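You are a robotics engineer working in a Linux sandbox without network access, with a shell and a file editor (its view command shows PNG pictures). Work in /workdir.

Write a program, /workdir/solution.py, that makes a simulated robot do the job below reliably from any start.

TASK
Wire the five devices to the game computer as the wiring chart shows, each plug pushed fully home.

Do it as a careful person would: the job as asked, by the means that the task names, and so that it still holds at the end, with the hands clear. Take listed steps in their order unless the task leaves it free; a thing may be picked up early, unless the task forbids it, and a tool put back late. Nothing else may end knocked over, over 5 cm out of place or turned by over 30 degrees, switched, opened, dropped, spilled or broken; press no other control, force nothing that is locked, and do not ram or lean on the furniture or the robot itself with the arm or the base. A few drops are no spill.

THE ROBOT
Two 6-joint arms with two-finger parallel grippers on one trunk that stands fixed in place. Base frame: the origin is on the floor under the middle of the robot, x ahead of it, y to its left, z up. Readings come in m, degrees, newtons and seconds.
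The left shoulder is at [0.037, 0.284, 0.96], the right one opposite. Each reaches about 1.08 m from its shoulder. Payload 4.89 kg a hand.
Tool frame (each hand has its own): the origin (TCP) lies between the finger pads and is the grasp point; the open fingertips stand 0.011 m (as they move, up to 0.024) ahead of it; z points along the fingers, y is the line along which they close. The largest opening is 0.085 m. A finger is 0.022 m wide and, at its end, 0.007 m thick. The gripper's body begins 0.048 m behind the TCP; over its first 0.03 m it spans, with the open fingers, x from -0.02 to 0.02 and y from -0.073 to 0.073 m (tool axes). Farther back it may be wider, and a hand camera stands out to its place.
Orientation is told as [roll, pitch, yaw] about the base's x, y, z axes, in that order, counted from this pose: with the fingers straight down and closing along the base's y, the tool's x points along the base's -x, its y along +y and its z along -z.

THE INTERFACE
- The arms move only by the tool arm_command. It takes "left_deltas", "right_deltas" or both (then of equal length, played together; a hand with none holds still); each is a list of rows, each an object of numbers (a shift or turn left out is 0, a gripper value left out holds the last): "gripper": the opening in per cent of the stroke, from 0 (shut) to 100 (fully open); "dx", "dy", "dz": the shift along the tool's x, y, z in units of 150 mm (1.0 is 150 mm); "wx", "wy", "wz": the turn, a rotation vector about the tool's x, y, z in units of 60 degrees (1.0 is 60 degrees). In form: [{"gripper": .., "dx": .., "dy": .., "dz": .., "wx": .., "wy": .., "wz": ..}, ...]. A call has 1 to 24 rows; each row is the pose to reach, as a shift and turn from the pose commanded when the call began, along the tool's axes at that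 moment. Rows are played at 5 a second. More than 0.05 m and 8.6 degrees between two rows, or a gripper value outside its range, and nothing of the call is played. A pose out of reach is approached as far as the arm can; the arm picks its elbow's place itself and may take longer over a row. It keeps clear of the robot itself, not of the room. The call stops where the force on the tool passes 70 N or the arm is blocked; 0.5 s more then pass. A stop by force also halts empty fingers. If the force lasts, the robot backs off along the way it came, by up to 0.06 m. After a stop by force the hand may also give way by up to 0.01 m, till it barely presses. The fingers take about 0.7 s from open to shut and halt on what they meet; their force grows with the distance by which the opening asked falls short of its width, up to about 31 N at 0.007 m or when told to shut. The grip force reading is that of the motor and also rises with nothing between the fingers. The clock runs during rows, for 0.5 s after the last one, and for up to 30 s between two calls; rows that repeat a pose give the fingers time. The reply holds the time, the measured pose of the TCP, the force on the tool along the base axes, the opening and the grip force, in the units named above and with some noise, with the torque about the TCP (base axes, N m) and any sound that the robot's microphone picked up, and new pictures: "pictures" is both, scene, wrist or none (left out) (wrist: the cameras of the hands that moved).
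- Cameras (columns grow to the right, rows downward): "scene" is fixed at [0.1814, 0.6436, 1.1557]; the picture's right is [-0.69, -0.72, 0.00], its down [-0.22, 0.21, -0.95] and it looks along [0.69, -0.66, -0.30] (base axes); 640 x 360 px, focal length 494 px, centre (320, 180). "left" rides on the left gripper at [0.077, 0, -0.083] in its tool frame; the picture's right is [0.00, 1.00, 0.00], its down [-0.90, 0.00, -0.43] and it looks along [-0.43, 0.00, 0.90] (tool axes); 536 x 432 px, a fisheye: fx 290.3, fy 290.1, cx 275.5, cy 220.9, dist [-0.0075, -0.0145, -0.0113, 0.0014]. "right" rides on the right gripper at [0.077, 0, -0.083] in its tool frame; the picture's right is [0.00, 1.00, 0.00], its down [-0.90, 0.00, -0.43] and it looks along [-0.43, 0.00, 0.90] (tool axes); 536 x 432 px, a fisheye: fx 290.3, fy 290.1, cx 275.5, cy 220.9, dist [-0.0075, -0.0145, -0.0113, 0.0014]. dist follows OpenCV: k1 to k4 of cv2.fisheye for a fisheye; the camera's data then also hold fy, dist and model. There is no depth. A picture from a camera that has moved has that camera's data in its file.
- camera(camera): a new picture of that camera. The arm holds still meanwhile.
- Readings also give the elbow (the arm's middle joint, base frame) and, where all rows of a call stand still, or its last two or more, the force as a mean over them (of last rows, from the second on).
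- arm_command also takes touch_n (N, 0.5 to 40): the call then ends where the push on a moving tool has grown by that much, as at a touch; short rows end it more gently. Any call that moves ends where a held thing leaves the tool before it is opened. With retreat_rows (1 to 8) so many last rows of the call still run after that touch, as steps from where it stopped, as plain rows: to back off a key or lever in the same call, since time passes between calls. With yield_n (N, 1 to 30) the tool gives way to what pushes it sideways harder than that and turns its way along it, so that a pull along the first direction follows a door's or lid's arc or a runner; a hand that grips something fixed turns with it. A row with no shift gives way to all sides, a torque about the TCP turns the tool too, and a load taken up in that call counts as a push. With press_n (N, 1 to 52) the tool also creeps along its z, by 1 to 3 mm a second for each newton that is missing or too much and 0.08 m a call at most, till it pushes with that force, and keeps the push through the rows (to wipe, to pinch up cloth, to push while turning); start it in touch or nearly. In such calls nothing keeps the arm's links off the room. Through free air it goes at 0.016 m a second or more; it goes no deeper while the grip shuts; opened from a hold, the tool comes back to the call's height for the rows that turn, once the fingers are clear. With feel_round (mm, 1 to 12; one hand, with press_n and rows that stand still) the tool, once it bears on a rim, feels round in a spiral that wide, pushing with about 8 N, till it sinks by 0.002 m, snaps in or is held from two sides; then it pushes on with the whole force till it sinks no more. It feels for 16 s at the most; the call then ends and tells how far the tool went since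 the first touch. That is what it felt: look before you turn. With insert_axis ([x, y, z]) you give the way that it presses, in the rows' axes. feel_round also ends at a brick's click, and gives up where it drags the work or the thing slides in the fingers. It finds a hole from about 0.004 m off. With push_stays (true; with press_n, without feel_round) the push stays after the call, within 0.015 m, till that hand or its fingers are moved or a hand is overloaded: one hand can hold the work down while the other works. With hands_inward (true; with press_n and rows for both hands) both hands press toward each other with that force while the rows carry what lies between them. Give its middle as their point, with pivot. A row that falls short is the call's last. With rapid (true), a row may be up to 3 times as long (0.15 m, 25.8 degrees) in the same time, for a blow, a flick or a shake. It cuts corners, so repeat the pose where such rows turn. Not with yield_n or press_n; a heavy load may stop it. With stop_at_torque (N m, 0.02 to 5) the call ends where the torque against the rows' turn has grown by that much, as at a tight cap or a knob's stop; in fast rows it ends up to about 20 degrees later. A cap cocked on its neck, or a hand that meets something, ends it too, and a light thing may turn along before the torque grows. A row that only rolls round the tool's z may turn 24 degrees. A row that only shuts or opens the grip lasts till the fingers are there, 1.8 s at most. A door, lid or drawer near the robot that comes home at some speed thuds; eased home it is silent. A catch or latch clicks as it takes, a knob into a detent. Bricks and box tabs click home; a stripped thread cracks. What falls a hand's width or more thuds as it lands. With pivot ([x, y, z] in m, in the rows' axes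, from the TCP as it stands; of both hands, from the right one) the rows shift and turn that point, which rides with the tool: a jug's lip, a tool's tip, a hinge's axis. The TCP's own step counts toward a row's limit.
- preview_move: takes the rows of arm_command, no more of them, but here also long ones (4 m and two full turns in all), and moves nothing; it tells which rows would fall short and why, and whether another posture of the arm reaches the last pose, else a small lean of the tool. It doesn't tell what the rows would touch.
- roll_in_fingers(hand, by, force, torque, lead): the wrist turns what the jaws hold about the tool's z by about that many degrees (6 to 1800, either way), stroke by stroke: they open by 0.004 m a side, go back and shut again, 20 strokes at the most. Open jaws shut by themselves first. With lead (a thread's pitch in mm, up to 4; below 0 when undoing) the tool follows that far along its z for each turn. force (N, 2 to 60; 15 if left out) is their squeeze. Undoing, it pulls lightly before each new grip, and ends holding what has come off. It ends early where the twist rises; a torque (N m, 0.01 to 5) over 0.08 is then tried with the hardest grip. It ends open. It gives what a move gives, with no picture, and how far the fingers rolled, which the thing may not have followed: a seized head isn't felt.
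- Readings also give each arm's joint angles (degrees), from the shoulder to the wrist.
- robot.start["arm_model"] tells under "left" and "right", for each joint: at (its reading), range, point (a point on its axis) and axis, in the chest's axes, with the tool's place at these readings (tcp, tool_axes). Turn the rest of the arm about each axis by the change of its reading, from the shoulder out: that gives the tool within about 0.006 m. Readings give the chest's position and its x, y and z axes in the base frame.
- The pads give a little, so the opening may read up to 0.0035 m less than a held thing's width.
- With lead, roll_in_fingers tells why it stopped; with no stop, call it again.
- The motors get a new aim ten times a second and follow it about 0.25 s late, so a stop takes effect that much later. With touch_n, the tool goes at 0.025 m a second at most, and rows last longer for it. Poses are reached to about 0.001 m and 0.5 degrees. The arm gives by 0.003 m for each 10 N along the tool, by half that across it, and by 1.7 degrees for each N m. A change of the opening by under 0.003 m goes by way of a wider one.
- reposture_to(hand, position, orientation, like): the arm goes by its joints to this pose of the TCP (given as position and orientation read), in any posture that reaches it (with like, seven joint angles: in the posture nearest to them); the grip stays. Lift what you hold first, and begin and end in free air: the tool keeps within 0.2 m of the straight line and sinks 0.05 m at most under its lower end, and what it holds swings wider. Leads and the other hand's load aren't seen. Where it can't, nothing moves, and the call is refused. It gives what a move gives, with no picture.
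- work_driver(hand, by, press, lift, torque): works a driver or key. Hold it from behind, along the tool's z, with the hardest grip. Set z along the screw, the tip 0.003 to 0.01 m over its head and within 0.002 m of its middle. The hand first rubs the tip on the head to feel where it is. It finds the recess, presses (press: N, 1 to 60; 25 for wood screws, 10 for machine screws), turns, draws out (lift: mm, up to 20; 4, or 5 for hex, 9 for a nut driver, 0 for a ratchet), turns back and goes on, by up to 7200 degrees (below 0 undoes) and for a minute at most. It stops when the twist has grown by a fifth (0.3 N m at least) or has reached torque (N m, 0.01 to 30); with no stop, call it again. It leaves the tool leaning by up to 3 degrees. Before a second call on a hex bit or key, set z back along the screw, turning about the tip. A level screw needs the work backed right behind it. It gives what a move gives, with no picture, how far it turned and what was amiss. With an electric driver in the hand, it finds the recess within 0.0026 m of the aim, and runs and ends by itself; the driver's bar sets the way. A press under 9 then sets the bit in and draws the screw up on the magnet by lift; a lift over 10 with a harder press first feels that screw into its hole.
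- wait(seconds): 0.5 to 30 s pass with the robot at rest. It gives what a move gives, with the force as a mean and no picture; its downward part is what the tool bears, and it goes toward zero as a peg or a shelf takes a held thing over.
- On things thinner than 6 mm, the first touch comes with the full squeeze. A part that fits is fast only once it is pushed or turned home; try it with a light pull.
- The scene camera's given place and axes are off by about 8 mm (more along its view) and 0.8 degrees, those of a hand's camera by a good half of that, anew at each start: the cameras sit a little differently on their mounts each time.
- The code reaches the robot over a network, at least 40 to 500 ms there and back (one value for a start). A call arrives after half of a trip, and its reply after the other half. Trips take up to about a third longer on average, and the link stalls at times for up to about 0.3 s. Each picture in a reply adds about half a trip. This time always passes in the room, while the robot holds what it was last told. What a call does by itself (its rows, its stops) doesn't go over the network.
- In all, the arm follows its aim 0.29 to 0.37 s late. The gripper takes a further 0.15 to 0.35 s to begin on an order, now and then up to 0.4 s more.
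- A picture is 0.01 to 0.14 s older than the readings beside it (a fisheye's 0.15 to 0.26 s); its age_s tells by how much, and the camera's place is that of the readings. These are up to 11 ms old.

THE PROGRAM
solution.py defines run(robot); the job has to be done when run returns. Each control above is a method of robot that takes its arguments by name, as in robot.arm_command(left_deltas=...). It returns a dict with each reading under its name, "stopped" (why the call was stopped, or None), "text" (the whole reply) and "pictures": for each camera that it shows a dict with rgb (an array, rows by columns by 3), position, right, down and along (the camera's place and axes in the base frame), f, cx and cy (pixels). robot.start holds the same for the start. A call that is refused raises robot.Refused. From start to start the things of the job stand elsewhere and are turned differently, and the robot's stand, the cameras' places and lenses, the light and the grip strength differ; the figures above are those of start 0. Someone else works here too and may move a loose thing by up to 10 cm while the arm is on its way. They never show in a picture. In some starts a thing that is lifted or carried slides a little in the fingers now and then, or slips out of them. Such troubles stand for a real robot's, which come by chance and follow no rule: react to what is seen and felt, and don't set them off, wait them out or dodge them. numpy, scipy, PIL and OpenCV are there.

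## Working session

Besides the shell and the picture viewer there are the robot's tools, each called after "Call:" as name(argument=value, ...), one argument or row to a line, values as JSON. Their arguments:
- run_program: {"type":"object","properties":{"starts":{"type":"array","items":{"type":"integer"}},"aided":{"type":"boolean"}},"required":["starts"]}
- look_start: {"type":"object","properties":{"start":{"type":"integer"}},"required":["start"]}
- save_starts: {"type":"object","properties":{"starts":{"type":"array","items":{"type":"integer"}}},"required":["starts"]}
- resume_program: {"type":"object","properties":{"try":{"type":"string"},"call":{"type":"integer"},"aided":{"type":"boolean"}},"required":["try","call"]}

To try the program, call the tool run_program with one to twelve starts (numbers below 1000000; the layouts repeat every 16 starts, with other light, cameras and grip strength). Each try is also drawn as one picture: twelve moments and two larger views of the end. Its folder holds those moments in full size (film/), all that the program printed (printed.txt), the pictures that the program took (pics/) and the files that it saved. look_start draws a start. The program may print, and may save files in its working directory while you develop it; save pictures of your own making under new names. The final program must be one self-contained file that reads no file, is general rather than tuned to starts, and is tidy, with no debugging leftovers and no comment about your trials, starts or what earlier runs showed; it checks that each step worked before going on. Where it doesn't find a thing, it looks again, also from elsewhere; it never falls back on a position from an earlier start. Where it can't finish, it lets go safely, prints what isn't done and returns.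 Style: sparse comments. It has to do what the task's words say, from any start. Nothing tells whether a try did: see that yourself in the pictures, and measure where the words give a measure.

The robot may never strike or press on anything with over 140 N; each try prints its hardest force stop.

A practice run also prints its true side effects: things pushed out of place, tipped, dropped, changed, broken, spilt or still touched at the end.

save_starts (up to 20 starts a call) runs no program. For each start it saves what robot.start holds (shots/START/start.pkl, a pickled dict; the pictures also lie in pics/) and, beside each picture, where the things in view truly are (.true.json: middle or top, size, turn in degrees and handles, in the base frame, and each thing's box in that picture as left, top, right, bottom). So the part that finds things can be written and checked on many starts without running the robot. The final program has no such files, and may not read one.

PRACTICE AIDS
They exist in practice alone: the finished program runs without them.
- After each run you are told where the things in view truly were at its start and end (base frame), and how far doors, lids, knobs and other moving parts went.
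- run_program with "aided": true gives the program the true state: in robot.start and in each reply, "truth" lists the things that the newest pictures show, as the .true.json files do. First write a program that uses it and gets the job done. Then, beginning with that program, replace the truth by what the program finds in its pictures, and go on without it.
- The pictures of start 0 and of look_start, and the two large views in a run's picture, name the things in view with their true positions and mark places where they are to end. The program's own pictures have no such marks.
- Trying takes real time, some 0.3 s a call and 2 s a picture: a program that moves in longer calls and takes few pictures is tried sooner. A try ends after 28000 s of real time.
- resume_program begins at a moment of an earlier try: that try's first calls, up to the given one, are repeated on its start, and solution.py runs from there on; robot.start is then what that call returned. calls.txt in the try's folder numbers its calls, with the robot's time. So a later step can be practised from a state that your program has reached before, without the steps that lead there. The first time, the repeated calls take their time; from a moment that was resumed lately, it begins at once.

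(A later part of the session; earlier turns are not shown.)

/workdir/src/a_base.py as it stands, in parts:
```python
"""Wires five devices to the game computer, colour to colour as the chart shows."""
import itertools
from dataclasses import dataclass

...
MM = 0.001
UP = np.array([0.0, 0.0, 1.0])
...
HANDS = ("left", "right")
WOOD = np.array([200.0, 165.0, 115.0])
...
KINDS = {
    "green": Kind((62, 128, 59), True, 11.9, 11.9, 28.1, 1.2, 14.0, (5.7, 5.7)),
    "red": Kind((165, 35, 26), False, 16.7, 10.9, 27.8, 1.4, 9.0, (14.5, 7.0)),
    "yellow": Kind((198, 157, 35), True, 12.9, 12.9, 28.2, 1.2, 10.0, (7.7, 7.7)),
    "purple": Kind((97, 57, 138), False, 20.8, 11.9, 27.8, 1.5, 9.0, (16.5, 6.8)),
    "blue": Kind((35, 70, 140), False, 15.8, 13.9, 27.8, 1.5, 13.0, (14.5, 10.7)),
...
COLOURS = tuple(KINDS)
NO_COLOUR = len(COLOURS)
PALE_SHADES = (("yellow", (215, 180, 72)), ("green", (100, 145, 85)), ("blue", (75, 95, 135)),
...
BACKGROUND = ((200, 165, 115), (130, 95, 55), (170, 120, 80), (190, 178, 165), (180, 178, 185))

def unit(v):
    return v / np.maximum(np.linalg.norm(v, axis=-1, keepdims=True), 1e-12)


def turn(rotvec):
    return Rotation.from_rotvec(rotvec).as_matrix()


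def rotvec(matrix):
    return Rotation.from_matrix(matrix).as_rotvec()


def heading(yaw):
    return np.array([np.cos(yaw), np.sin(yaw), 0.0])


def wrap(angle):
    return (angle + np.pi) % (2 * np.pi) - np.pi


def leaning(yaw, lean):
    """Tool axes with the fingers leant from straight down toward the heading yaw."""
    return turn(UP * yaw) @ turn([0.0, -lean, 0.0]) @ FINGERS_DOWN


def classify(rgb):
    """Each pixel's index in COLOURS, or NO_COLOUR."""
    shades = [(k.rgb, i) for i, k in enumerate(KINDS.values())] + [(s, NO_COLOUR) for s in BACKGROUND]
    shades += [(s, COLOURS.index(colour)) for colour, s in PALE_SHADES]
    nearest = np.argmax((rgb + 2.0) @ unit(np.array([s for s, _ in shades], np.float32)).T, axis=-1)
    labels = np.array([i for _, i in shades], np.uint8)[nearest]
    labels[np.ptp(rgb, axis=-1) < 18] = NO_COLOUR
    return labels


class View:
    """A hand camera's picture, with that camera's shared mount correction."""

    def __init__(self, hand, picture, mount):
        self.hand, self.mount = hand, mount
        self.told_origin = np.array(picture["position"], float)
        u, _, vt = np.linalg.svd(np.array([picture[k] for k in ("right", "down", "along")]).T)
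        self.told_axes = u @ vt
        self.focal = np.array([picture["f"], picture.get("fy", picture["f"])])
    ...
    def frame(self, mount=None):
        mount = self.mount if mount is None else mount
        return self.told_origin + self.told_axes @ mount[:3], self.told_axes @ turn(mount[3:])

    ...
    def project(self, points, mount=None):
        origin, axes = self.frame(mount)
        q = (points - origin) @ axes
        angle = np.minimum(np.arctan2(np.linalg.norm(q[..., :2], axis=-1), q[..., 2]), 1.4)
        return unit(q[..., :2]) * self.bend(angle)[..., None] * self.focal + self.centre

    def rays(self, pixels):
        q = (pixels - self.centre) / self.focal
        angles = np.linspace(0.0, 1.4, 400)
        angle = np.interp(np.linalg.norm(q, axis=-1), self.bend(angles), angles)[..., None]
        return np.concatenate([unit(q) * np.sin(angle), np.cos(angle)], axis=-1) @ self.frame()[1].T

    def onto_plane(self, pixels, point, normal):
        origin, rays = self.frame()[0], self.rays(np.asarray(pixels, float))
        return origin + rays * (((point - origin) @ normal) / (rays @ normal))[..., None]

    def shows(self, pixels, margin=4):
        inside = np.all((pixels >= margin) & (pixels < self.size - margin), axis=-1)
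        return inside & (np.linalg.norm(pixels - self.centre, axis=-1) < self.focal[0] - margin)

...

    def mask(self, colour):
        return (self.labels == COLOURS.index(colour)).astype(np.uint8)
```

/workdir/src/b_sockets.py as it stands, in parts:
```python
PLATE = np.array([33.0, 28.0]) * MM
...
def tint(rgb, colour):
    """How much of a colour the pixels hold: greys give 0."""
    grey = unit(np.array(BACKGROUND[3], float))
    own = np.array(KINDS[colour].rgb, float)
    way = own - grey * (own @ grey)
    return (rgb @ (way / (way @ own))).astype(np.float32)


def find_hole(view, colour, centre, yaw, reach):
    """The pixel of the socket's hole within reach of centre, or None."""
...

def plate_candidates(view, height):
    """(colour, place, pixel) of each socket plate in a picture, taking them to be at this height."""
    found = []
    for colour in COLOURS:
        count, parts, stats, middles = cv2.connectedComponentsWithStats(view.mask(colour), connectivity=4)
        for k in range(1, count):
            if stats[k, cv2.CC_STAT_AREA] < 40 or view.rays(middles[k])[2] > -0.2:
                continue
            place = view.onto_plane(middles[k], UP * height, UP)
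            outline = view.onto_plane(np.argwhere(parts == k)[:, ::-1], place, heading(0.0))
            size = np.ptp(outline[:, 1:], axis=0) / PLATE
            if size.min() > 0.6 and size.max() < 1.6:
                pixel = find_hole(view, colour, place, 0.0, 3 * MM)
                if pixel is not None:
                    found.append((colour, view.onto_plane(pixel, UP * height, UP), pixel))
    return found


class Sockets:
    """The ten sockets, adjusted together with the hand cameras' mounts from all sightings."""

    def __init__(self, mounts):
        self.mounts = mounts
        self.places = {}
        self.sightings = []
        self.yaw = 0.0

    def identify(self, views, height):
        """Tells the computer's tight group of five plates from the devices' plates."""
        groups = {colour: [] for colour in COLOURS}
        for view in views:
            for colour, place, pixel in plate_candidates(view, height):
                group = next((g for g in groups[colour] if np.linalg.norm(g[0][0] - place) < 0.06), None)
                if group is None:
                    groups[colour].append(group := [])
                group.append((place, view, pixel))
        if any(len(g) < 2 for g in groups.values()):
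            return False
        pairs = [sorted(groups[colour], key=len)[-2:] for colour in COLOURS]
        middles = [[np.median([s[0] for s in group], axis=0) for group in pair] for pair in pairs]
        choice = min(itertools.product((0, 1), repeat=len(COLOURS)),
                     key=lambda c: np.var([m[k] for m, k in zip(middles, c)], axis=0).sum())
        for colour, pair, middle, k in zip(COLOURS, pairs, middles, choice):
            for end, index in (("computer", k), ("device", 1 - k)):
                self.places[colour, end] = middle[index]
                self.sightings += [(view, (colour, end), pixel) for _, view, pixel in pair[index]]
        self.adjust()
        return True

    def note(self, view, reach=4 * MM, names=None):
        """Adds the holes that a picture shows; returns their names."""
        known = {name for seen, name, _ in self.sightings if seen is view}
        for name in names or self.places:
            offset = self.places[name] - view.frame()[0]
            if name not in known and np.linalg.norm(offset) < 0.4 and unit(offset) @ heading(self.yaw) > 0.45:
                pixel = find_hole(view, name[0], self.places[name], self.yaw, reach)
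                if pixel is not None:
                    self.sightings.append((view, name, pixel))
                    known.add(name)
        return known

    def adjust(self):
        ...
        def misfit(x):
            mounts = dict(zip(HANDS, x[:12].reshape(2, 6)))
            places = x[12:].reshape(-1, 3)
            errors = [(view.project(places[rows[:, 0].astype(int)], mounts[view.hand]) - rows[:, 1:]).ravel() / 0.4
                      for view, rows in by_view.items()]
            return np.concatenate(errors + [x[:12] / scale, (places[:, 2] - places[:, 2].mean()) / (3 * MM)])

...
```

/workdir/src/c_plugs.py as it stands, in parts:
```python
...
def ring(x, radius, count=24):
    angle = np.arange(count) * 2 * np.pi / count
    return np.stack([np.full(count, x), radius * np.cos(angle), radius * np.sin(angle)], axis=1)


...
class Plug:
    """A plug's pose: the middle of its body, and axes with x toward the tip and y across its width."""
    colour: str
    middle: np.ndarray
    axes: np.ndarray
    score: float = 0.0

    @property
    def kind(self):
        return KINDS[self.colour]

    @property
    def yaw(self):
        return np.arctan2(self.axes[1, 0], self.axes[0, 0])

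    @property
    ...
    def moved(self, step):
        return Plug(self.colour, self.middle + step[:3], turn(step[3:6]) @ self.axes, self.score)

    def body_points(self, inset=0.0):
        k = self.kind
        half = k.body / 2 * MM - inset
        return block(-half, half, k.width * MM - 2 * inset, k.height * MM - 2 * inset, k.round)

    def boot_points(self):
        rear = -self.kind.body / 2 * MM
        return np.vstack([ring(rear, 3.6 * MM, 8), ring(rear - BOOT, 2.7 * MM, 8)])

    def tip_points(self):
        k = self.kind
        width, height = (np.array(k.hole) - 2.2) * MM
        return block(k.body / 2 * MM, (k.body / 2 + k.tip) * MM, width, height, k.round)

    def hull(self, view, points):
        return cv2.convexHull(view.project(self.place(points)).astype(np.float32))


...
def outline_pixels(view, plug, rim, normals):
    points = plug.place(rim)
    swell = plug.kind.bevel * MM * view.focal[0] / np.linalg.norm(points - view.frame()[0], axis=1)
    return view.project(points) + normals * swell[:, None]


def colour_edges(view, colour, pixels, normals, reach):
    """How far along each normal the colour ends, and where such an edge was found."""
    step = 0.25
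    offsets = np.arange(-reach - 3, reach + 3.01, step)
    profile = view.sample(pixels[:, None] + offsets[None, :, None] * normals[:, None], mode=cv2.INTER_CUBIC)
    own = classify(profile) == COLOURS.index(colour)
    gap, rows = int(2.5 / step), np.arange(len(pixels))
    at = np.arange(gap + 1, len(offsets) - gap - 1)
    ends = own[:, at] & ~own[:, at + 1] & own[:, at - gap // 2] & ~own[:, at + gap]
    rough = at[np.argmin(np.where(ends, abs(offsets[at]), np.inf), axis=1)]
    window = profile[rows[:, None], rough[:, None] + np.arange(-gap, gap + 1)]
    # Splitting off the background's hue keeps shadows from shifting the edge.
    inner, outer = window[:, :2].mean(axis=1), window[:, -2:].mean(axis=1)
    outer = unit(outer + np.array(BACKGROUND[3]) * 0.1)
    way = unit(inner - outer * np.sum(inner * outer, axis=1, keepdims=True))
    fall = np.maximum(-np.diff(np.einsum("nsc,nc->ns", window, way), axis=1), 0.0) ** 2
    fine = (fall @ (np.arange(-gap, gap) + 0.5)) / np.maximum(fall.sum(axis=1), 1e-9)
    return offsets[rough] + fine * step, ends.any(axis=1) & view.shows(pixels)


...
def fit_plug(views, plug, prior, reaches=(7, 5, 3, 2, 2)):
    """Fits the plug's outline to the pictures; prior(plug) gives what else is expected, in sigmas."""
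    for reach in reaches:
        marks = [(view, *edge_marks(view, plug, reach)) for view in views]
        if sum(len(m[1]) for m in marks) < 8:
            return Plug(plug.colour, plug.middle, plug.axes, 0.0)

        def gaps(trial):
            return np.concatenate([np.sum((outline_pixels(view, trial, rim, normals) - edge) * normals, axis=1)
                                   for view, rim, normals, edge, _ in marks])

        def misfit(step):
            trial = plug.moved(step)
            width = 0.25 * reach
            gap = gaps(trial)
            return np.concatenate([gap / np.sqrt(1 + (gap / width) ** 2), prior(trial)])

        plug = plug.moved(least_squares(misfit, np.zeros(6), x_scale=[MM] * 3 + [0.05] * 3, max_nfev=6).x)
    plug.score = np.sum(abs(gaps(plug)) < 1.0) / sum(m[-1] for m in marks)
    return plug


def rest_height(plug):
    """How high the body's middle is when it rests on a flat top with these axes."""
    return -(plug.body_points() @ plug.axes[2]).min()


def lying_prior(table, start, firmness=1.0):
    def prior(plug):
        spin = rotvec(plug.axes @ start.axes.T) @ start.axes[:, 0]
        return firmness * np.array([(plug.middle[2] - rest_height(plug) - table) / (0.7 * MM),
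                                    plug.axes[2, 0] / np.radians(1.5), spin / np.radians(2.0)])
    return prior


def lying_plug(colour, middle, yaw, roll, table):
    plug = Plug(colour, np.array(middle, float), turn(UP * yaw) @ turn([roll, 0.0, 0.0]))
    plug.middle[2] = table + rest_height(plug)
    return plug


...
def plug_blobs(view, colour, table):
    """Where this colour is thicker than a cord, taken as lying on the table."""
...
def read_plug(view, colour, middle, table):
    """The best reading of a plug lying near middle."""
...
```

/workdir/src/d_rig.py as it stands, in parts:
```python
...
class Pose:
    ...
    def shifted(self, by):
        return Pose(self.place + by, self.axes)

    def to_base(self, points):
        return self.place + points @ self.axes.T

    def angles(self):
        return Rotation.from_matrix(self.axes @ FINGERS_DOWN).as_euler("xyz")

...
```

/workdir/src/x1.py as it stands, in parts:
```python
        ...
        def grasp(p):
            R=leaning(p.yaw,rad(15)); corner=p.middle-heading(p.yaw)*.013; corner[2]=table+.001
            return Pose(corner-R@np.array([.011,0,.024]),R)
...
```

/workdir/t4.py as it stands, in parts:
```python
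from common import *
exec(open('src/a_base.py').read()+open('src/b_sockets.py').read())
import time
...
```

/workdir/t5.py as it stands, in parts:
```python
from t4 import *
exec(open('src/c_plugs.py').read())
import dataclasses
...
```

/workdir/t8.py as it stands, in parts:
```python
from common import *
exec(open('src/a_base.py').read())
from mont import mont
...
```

View /workdir/v/a.png

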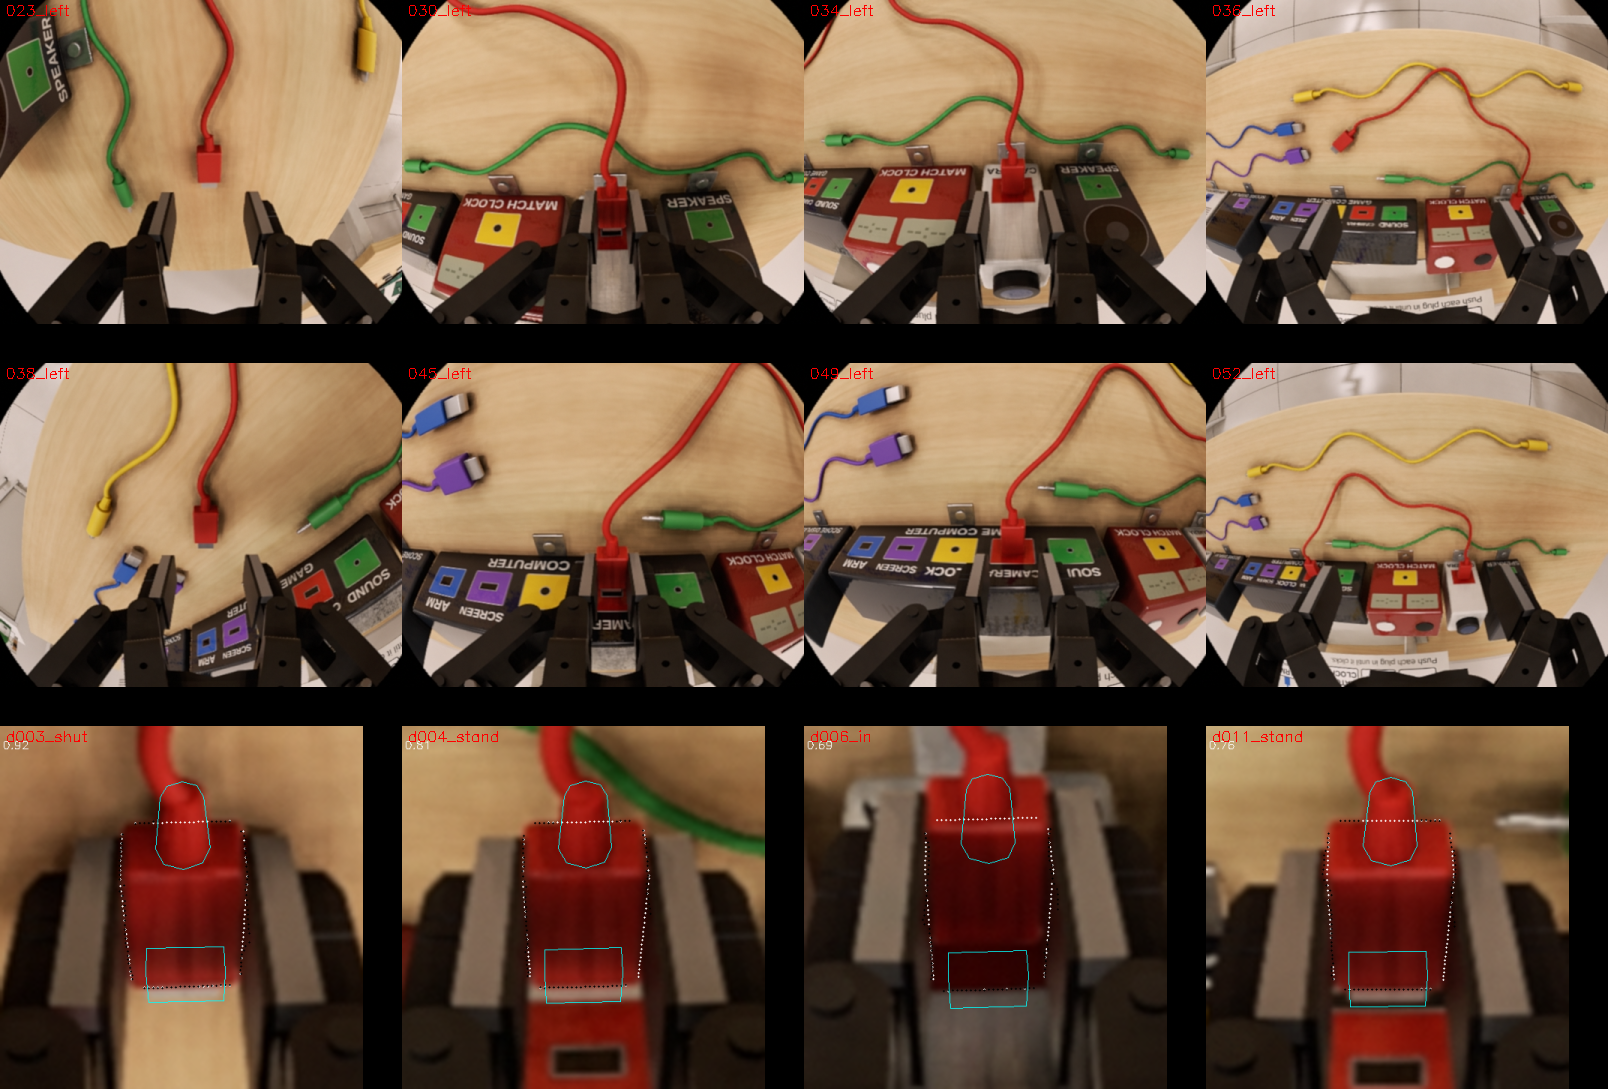

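View /workdir/v/b.png

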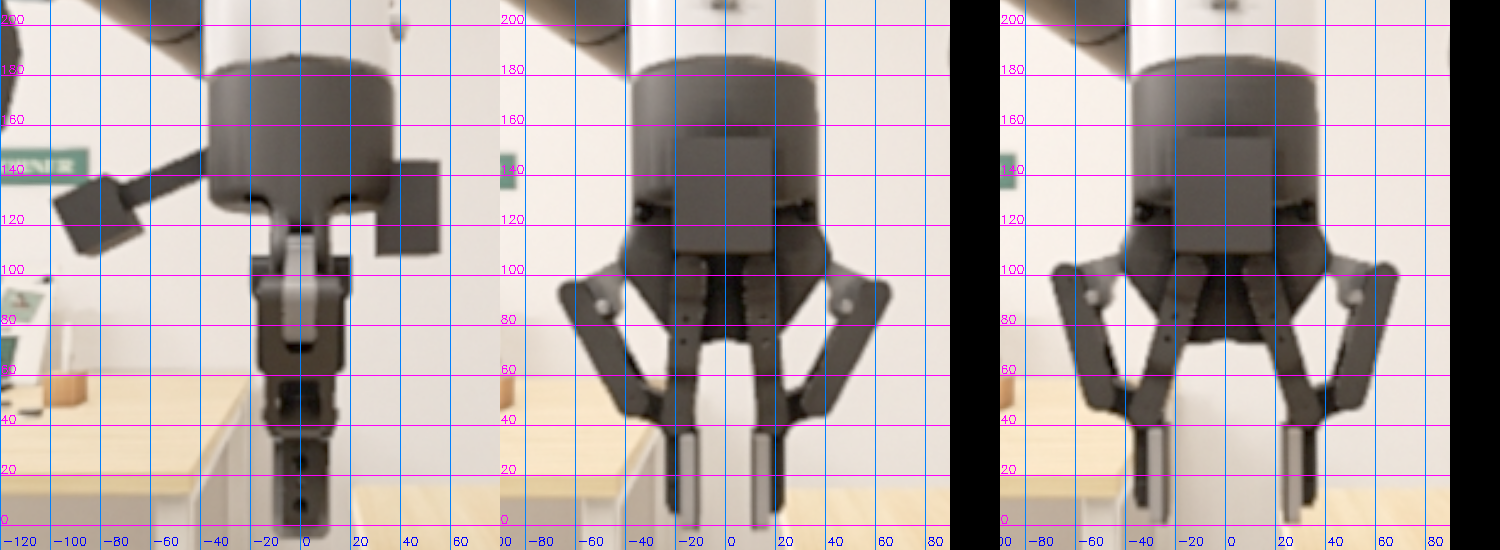

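```bash
cd /workdir; python3 - <<'E'
s=open('src/a_base.py').read()
a=s.index('NO_COLOUR = '); b=s.index('def unit')
s=s[:a]+'''BARE, OTHER = len(COLOURS), len(COLOURS) + 1
GREY = np.array([190.0, 178.0, 165.0])
SHADES = [(kind.rgb, index) for index, kind in enumerate(KINDS.values())] + [
    ((100, 145, 85), COLOURS.index("green")), ((215, 180, 72), COLOURS.index("yellow")),
    ((125, 85, 135), COLOURS.index("purple")), ((75, 95, 135), COLOURS.index("blue")),
    (WOOD, BARE), ((130, 95, 55), BARE), ((170, 120, 80), BARE), ((205, 180, 140), BARE),
    (GREY, OTHER), ((180, 178, 185), OTHER)]


'''+s[b:]
a=s.index('def classify'); b=s.index('class View')
s=s[:a]+'''def classify(rgb):
    """Each pixel's index in COLOURS, or BARE for the table top, or OTHER."""
    nearest = np.argmax((rgb + 2.0) @ unit(np.array([s for s, _ in SHADES], np.float32)).T, axis=-1)
    labels = np.array([label for _, label in SHADES], np.uint8)[nearest]
    labels[np.ptp(rgb, axis=-1) < 18] = OTHER
    return labels


'''+s[b:]
s=s.replace('''    def mask(self''','''    def labels_at(self, points):
        """The label seen at each point; -1 outside the picture."""
        pixels = self.project(points)
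        at = np.clip(np.round(pixels).astype(int), 0, self.size - 1)
        return np.where(self.shows(pixels), self.labels[at[..., 1], at[..., 0]].astype(int), -1)

    def mask(self''')
open('src/a_base.py','w').write(s)

s=open('src/b_sockets.py').read()
s=s.replace("grey = unit(np.array(BACKGROUND[3], float))","grey = unit(GREY)")
a=s.index('def plate_candidates'); b=s.index('class Sockets')
s=s[:a]+'''def plate_candidates(view):
    """(colour, place, pixel) of each socket plate in a picture, placed by its apparent size."""
    found = []
    origin = view.frame()[0]
    for colour in COLOURS:
        count, parts, stats, middles = cv2.connectedComponentsWithStats(view.mask(colour), connectivity=4)
        for k in range(1, count):
            ray = view.rays(middles[k])
            if stats[k, cv2.CC_STAT_AREA] < 40 or ray[0] < 0.3:
                continue
            flat = view.onto_plane(np.argwhere(parts == k)[:, ::-1], origin + ray, heading(0.0))
            (_, _), sides, _ = cv2.minAreaRect(flat[:, 1:].astype(np.float32))
            scale = PLATE / np.maximum(sorted(sides, reverse=True), 1e-6)
            if scale.max() < 0.5 and scale.max() < 1.4 * scale.min():
                pixel = find_hole(view, colour, origin + ray * scale.mean(), 0.0, 3 * MM)
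                if pixel is not None:
                    found.append((colour, origin + view.rays(pixel) * scale.mean(), pixel))
    return found


'''+s[b:]
s=s.replace('def identify(self, views, height):','def identify(self, views):')
s=s.replace('''        for view in views:
            for colour, place, pixel in plate_candidates(view, height):
                group = next((g for g in groups[colour] if np.linalg.norm(g[0][0] - place) < 0.06), None)
                if group is None:
                    groups[colour].append(group := [])
                group.append((place, view, pixel))
''','''        plates = [(view, *plate) for view in views for plate in plate_candidates(view)]
        if not plates:
            return False
        level = np.median([place for _, _, place, _ in plates], axis=0)
        for view, colour, place, pixel in plates:
            if np.linalg.norm((place - level)[::2]) < 0.06:
                place = view.onto_plane(pixel, level, UP)
                group = next((g for g in groups[colour] if np.linalg.norm(g[0][0] - place) < 0.06), None)
                if group is None:
                    groups[colour].append(group := [])
                group.append((place, view, pixel))
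''')
s=s.replace('''            return np.concatenate(errors + [x[:12] / scale, (places[:, 2] - places[:, 2].mean()) / (3 * MM)])''',
'''            off_line = places[:, 0] - np.polyval(np.polyfit(places[:, 1], places[:, 0], 1), places[:, 1])
            in_row = np.r_[off_line, places[:, 2] - places[:, 2].mean()] / (0.5 * MM)
            return np.concatenate(errors + [x[:12] / scale, in_row])''')
s=s.replace("reach=4 * MM, names=None","reach=4 * MM").replace("for name in names or self.places","for name in self.places").replace('"""Adds the holes that a picture shows; returns their names."""','"""Adds the holes that a picture shows."""').replace("                    known.add(name)\n        return known\n","")
open('src/b_sockets.py','w').write(s)

s=open('src/c_plugs.py').read()
s=s.replace("np.array(BACKGROUND[3])","GREY")
s=s.replace("    score: float = 0.0\n","    score: float = 0.0\n    fringe: float = 0.0\n")
s=s.replace('''across its width."""
    colour''','''across its width.

    fringe is how many pixels of its colour the finger pads mirror on either side.
    """
    colour''')
s=s.replace('''        return Plug(self.colour, self.middle + step[:3], turn(step[3:6]) @ self.axes, self.score)
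''','''        return replace(self, middle=self.middle + step[:3], axes=turn(step[3:6]) @ self.axes,
                       fringe=self.fringe + step[6])

    def seen_from(self, pose):
        return replace(self, middle=(self.middle - pose.place) @ pose.axes, axes=pose.axes.T @ self.axes)

    def carried_by(self, pose):
        return replace(self, middle=pose.to_base(self.middle), axes=pose.axes @ self.axes)
''')
s=s.replace("    return view.project(points) + normals * swell[:, None]","    return view.project(points) + normals * (swell + plug.fringe * (abs(normals[:, 0]) > 0.8))[:, None]")
s=s.replace("return Plug(plug.colour, plug.middle, plug.axes, 0.0)","return replace(plug, score=0.0)")
s=s.replace("plug = plug.moved(least_squares(misfit, np.zeros(6), x_scale=[MM] * 3 + [0.05] * 3, max_nfev=6).x)","plug = plug.moved(least_squares(misfit, np.zeros(7), x_scale=[MM] * 3 + [0.05] * 3 + [1], max_nfev=6).x)")
a=s.index('def lying_prior'); b=s.index('def lying_plug')
s=s[:a]+'''def lying_prior(table, start, slack=1.0):
    def prior(plug):
        spin = rotvec(plug.axes @ start.axes.T) @ start.axes[:, 0]
        loose = 1.0 if plug.kind.round else slack
        return np.array([(plug.middle[2] - rest_height(plug) - table) / (0.7 * MM * slack),
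                         plug.axes[2, 0] / np.radians(1.5 * slack), spin / np.radians(2.0 * loose),
                         plug.fringe / 0.02])
    return prior


def near_prior(start, shift_mm, turn_degrees, fringe):
    """Keeps a plug near start; the sigmas are along and about start's own axes."""
    def prior(plug):
        return np.r_[(plug.middle - start.middle) @ start.axes / MM / shift_mm,
                     np.degrees(rotvec(plug.axes @ start.axes.T) @ start.axes) / turn_degrees,
                     (plug.fringe - start.fringe) / fringe]
    return prior


'''+s[b:]
open('src/c_plugs.py','w').write(s)
s=open('src/a_base.py').read().replace("import dataclass","import dataclass, replace"); open('src/a_base.py','w').write(s)
E
cat > src/e_plan.py <<'E'
SOCKET_HEIGHT = 36.5 * MM
FINGER_END = 24 * MM
FINGER_HALF = 11 * MM
CORD_LENGTH = 0.35
CORD_RADIUS = 2 * MM
SAFE_HEIGHT = 0.19
# Width and height in mm of the case round each socket.
CASES = {("green", "device"): (70, 116), ("red", "device"): (50, 118), ("yellow", "device"): (100, 102),
         ("purple", "device"): (116, 136), ("blue", "device"): (118, 106), ("yellow", "computer"): (250, 76)}


def gripper_points(opening):
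    """Points on the hand's outside, in tool axes."""
    half = opening / MM / 2
    knuckle = 64 + half / 4.5
    profile = np.array([(11, half + 7, 0), (11, half + 13, 6), (11, half + 13, 38), (14, half + 31, 47),
                        (17, knuckle, 90), (17, knuckle, 102), (20, 43, 108)])
    side = np.vstack([np.linspace(a, b, 4) for a, b in zip(profile, profile[1:])] + [[(11, half, 0), (20, 20, 72)]])
    points = [side * (sx, sy, 1) for sx in (-1, 1) for sy in (-1, 1)]
    points += [ring(h, 39, 12)[:, [1, 2, 0]] for h in (125, 150, 185)]
    points += [list(itertools.product((-56, -38, 62, 82, 100), (-18, 0, 18), (108, 125, 145)))]
    return np.vstack(points) * (MM, MM, -MM) + (0, 0, FINGER_END)


def arm_strain(hand, pose):
    """How far the arm is stretched or its wrist wound at this pose; over 1 is out of reach."""
    side = 1 if hand == "left" else -1
    wrist = pose.place - 0.242 * pose.axes[:, 2] - (0.06, 0.42 * side, 0.96)
    span = np.hypot(*wrist[:2])
    if span < 0.3:
        return 2.0
    across = heading(np.arctan2(wrist[1], wrist[0]) + side * np.arcsin(0.134 / span) + np.pi / 2)
    back = unit(np.cross(across, pose.axes[:, 2]))
    stretch = np.linalg.norm(wrist + side * 0.134 * across + 0.1 * back)
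    wound = abs(pose.angles()[2] - np.arctan2(-back[1], -back[0]))
    return max(stretch / 0.805, wound / np.radians(165))


class Bench:
    """The table and the row of cases, as the sockets place them."""

    def __init__(self, sockets):
        self.sockets = sockets.places
        self.yaw = sockets.yaw
        self.inward = heading(self.yaw)
        self.axes = np.array([-self.inward, heading(self.yaw + np.pi / 2), UP]).T
        self.table = np.mean([p[2] for p in self.sockets.values()]) - SOCKET_HEIGHT
        self.origin = np.r_[self.sockets["yellow", "computer"][:2], self.table]
        self.seated = set()

    def local(self, points):
        """Distance before the sockets' face, to the left along it, and above the table."""
        return (points - self.origin) @ self.axes

    def spot(self, before, left, above):
        return self.origin + self.axes @ (before, left, above)

    def boxes(self):
        boxes = []
        for name, (width, height) in CASES.items():
            left = self.local(self.sockets[name])[1]
            boxes.append(((-0.12, left - width * MM / 2, -0.1), (0.0, left + width * MM / 2, height * MM)))
        for name in self.seated:
            left, half = self.local(self.sockets[name])[1], KINDS[name[0]].width * MM / 2
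            boxes.append(((0.0, left - half, -0.1), (0.042, left + half, SOCKET_HEIGHT + 7 * MM)))
        return np.array(boxes)

    def clearance(self, points):
        """The least distance of these points from the cases, the seated plugs and the chart behind."""
        local, boxes = self.local(points)[..., None, :], self.boxes()
        out = np.maximum(boxes[:, 0] - local, local - boxes[:, 1])
        distance = np.linalg.norm(np.maximum(out, 0.0), axis=-1) + np.minimum(out.max(axis=-1), 0.0)
        return np.minimum(distance.min(axis=-1), local[..., 0, 0] + 0.14).min(axis=-1)

    def home(self, name):
        """The plug as it sits when fully in this socket."""
        middle = self.sockets[name] - self.inward * KINDS[name[0]].body / 2 * MM
        return Plug(name[0], middle, turn(UP * self.yaw))

    def before_socket(self, held, name, gap):
        """The tool pose that sets the held plug in line with the socket, its tip this far off."""
        axes = turn(UP * self.yaw) @ held.axes.T
        return Pose(self.sockets[name] - self.inward * gap - axes @ held.tip, axes)

    def can_insert(self, hand, held, name):
        if held.axes[0, 0] > -0.5 or abs(held.axes[1, 1]) < 0.9:
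            return False
        pose = self.before_socket(held, name, -held.kind.tip * MM)
        clear = self.clearance(pose.to_base(gripper_points(held.kind.width * MM + 8 * MM)))
        return arm_strain(hand, pose) < 1.0 and clear > 3 * MM

    def open_sockets(self, colour):
        return [name for name in self.sockets if name[0] == colour and name not in self.seated]

    def loose_plugs(self, view, colour):
        plugs = []
        homes = [view.onto_plane(view.project(self.home(name).middle), self.spot(0, 0, 6 * MM), UP)
                 for name in self.seated if name[0] == colour]
        for blob in plug_blobs(view, colour, self.table):
            in_view = np.linalg.norm(blob - view.frame()[0]) < 0.5
            if in_view and self.clearance(blob[None]) > 0 and all(np.linalg.norm(blob - h) > 0.018 for h in homes):
                plugs.append(read_plug(view, colour, blob, self.table))
        return [plug for plug in plugs if plug.score > 0.45]


def clutter(view, points, ignore=None):
    """The share of these points at which the picture shows something other than bare table."""
    labels = view.labels_at(points)
    weight = np.select([labels == BARE, labels == OTHER, labels < 0], [0.0, 0.3, 0.2], 1.0)
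    if ignore is not None:
        at = np.clip(np.round(view.project(points)).astype(int), 0, view.size - 1)
        weight[ignore[at[..., 1], at[..., 0]] > 0] = 0.0
    return weight.mean(axis=-1)


def own_pixels(view, plug):
    """The pixels that the plug itself fills, less those of other leads that lie across it."""
    own = np.zeros(view.labels.shape, np.uint8)
    for part in (plug.body_points(), plug.tip_points(), plug.boot_points()):
        cv2.fillConvexPoly(own, np.round(plug.hull(view, part)).astype(np.int32), 1)
    own = cv2.dilate(own, np.ones((5, 5), np.uint8))
    foreign = ((view.labels < BARE) & (view.labels != COLOURS.index(plug.colour))).astype(np.uint8)
    return own > cv2.morphologyEx(foreign, cv2.MORPH_OPEN, np.ones((2, 2), np.uint8))


@dataclass
class Grasp:
    hand: str
    pose: Pose
    opening: float
    cost: float
    fit_to_insert: bool = False


def fingertip_pose(corner, yaw, lean):
    """The pose that puts the fingertips' lowest edge at corner."""
    axes = leaning(yaw, lean)
    return Pose(corner - axes @ (FINGER_HALF if lean >= 0 else -FINGER_HALF, 0.0, FINGER_END), axes)


def finger_room(pose, opening, table):
    """Points of the space that the fingertips come down into and close over."""
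    across = np.linspace(-1, 1, 15) * (opening / 2 + 8 * MM)
    grid = np.array(list(itertools.product(np.linspace(-12, 12, 9) * MM, across, [FINGER_END])))
    points = pose.to_base(grid)
    return np.vstack([np.c_[points[:, :2], np.full(len(points), table + h * MM)] for h in (3, 10)])


def rate_grasp(bench, view, pose, opening, ignore, hands):
    """(cost, hand) of coming down at this pose, or None where the hand has no room."""
    strain, hand = min((max(arm_strain(h, pose), arm_strain(h, pose.shifted(UP * 0.12))), h) for h in hands)
    if strain > 1.0:
        return None
    clear = bench.clearance(pose.to_base(gripper_points(opening)))
    if clear < 4 * MM:
        return None
    cost = 60 * clutter(view, finger_room(pose, opening, bench.table), ignore)
    return cost + max(0.0, 1 - clear / (10 * MM)) + 10 * max(0.0, strain - 0.95), hand


def plug_grasp(bench, view, plug, name, hands=HANDS):
    """The best way to take a plug by its sides: if it can be, one that serves to plug it in at name."""
    best, ignore = None, own_pixels(view, plug)
    width = np.ptp(plug.body_points() @ plug.axes.T @ heading(plug.yaw + np.pi / 2))
    floor = max(bench.table, plug.middle[2] - rest_height(plug) - 1 * MM) + 1 * MM
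    options = itertools.product((0, 180), (0, -12, 12, -24, 24), (10, 17, 25, 32, 3, -12), (13, 7), (0, -4, 5))

    def awkwardness(option):
        flip, skew, lean, gap, slide = option
        return 1.5 * bool(flip) + abs(skew) / 20 + abs(lean - 10) / 20 + (13 - gap) / 12 + abs(slide) / 10

    for option in sorted(options, key=awkwardness):
        if best is not None and awkwardness(option) >= best.cost:
            break
        flip, skew, lean, gap, slide = option
        yaw = wrap(plug.yaw + np.radians(flip + skew))
        corner = plug.middle + heading(plug.yaw) * slide * MM - heading(yaw) * (13 if lean >= 0 else -9) * MM
        pose = fingertip_pose(np.r_[corner[:2], floor], yaw, np.radians(lean))
        opening = width + (gap + 26 * abs(np.sin(np.radians(skew)))) * MM
        held = squared(plug.seen_from(pose))
        able = [hand for hand in hands if name is not None and bench.can_insert(hand, held, name)]
        rated = rate_grasp(bench, view, pose, opening, ignore, able) if able else None
        fit = rated is not None
        rated = rated or rate_grasp(bench, view, pose, opening, ignore, hands)
        if rated is not None:
            cost = rated[0] + awkwardness(option) + (0.0 if fit or name is None else 3.0)
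            if best is None or cost < best.cost:
                best = Grasp(rated[1], pose, opening, cost, fit)
    return best


def squared(held):
    """The plug, in tool axes, as the closing pads will centre and square it."""
    forward = unit(held.axes[:, 0] * (1, 0, 1))
    across = np.array([0.0, -np.sign(forward[0]), 0.0])
    axes = np.array([forward, across, np.cross(forward, across)]).T
    if not held.kind.round and abs(held.axes[1, 2]) > abs(held.axes[1, 1]):
        axes = axes @ turn([np.pi / 2, 0.0, 0.0])
    return replace(held, middle=held.middle * (1, 0, 1), axes=axes)


def cord_points(bench, view, colour):
    """Points of this colour's cord, taken as lying on the table."""
    pixels = np.argwhere(view.mask(colour))[:, ::-1]
    pixels = pixels[view.rays(pixels)[:, 2] < -0.5]
    points = view.onto_plane(pixels, bench.spot(0, 0, CORD_RADIUS), UP)
    return points[bench.clearance(points[:, None]) > 8 * MM]


def cord_grasp(bench, view, plug, avoid):
    """The best place to take a plug's cord near it; avoid lists places that were tried."""
    cord = cord_points(bench, view, plug.colour)
    tail = plug.middle - plug.axes[:, 0] * 0.024
    cord = cord[np.linalg.norm(cord - plug.middle, axis=1) > 0.022]
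    if not len(cord):
        return None
    ignore = cv2.dilate(view.mask(plug.colour), np.ones((3, 3), np.uint8))
    best = None
    for point in cord[np.unique(np.round(cord / 0.008), axis=0, return_index=True)[1]]:
        near = cord[np.linalg.norm(cord - point, axis=1) < 0.010]
        way = np.linalg.norm(point - tail)
        if not 0.012 < way < 0.16 or len(near) < 8:
            continue
        spread, directions = np.linalg.eigh(np.cov(near[:, :2].T))
        if spread[0] > (1.8 * MM) ** 2 or spread[1] < (3.5 * MM) ** 2:
            continue
        point = near.mean(axis=0) - UP * (CORD_RADIUS - 0.3 * MM)
        base = 12 * way + sum(2.0 for tried in avoid if np.linalg.norm(tried - point) < 0.02)
        for flip, skew, lean in itertools.product((0, 180), (0, -20, 20), (3, 15, 28)):
            cost = base + abs(skew) / 25 + lean / 30
            if best is not None and cost >= best.cost:
                continue
            yaw = wrap(np.arctan2(*directions[::-1, 1]) + np.radians(flip + skew))
            pose = fingertip_pose(point - heading(yaw) * (10 if lean < 10 else 3) * MM, yaw, np.radians(lean))
            rated = rate_grasp(bench, view, pose, 0.02, ignore, HANDS)
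            if rated is not None and (best is None or cost + rated[0] + abs(yaw) / 6 < best.cost):
                best = Grasp(rated[1], pose, 0.02, cost + rated[0] + abs(yaw) / 6)
    return best


def spot_cost(bench, views, colour, middles):
    """How ill each of these places suits a plug that is to be picked up from there."""
    disc = np.vstack([ring(0.0, r * MM, 16)[:, [1, 2, 0]] for r in (4, 12, 20, 28, 36)])
    points = np.c_[middles[:, :2], np.full(len(middles), bench.table + 3 * MM)][:, None] + disc
    mess = np.min([clutter(v, points, cv2.dilate(v.mask(colour), np.ones((3, 3), np.uint8)))
                   + np.linalg.norm(middles - v.frame()[0], axis=1) / 20 for v in views], axis=0)
    bare = np.max([(v.labels_at(points) == BARE).mean(axis=-1) for v in views], axis=0)
    before = bench.local(middles)[:, 0]
    return 30 * mess + 10 * (bare < 0.6) + 150 * np.maximum(0.075 - before, 0) + 40 * np.maximum(before - 0.19, 0)


def tether(bench, colour):
    """Where the cord leaves this lead's seated plug, or None."""
    names = [name for name in bench.seated if name[0] == colour]
    return bench.sockets[names[0]] - bench.inward * 0.05 if names else None


def towed(start, trailer, length, goals):
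    """Where a thing on a cord of this length ends when its other end goes from start to each goal."""
    trailers = np.tile(trailer, (len(goals), 1))
    for share in np.linspace(0, 1, 30):
        leads = start + (goals - start) * share
        trailers = leads + unit(trailers - leads) * np.minimum(np.linalg.norm(trailers - leads, axis=1), length)[:, None]
    return trailers


def set_down_pose(bench, views, grasp, colour, stuck=None, holds_plug=True):
    """Where to put down what the grasp takes, so that it and the stuck plug in tow lie free."""
    start = grasp.pose.to_base(np.array([0.0, 0.0, FINGER_END]))
    shifts = np.array(list(itertools.product(np.arange(-0.3, 0.101, 0.02), np.arange(-0.2, 0.201, 0.02), [0.0])))
    goals = start + shifts
    cost = 8 * np.linalg.norm(shifts, axis=1) + spot_cost(bench, views, colour, goals) * (1.0 if holds_plug else 0.3)
    cord = CORD_LENGTH
    if stuck is not None:
        length = 1.08 * np.linalg.norm(stuck.middle - start)
        ends = towed(start, stuck.middle, length, goals)
        cost += spot_cost(bench, views, colour, ends) + 20 * (np.linalg.norm(ends - stuck.middle, axis=1) < 0.035)
        cord -= length
    fixed = tether(bench, colour)
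    if fixed is not None:
        cost += 100 * (np.linalg.norm(goals - fixed, axis=1) > max(0.9 * cord, np.linalg.norm(start - fixed)))
    for k in np.argsort(cost):
        pose = Pose(grasp.pose.place + shifts[k], grasp.pose.axes)
        if stuck is not None and not holds_plug:
            options = [pose]
        else:
            pull = start - goals[k] if stuck is None and fixed is None else (fixed if stuck is None else ends[k]) - goals[k]
            options = [pose]
        for pose in options:
            if arm_strain(grasp.hand, pose) < 1.0 and bench.clearance(pose.to_base(gripper_points(0.04))) > 0.01:
                return pose
    return None


E
```

```text
(no output)
```

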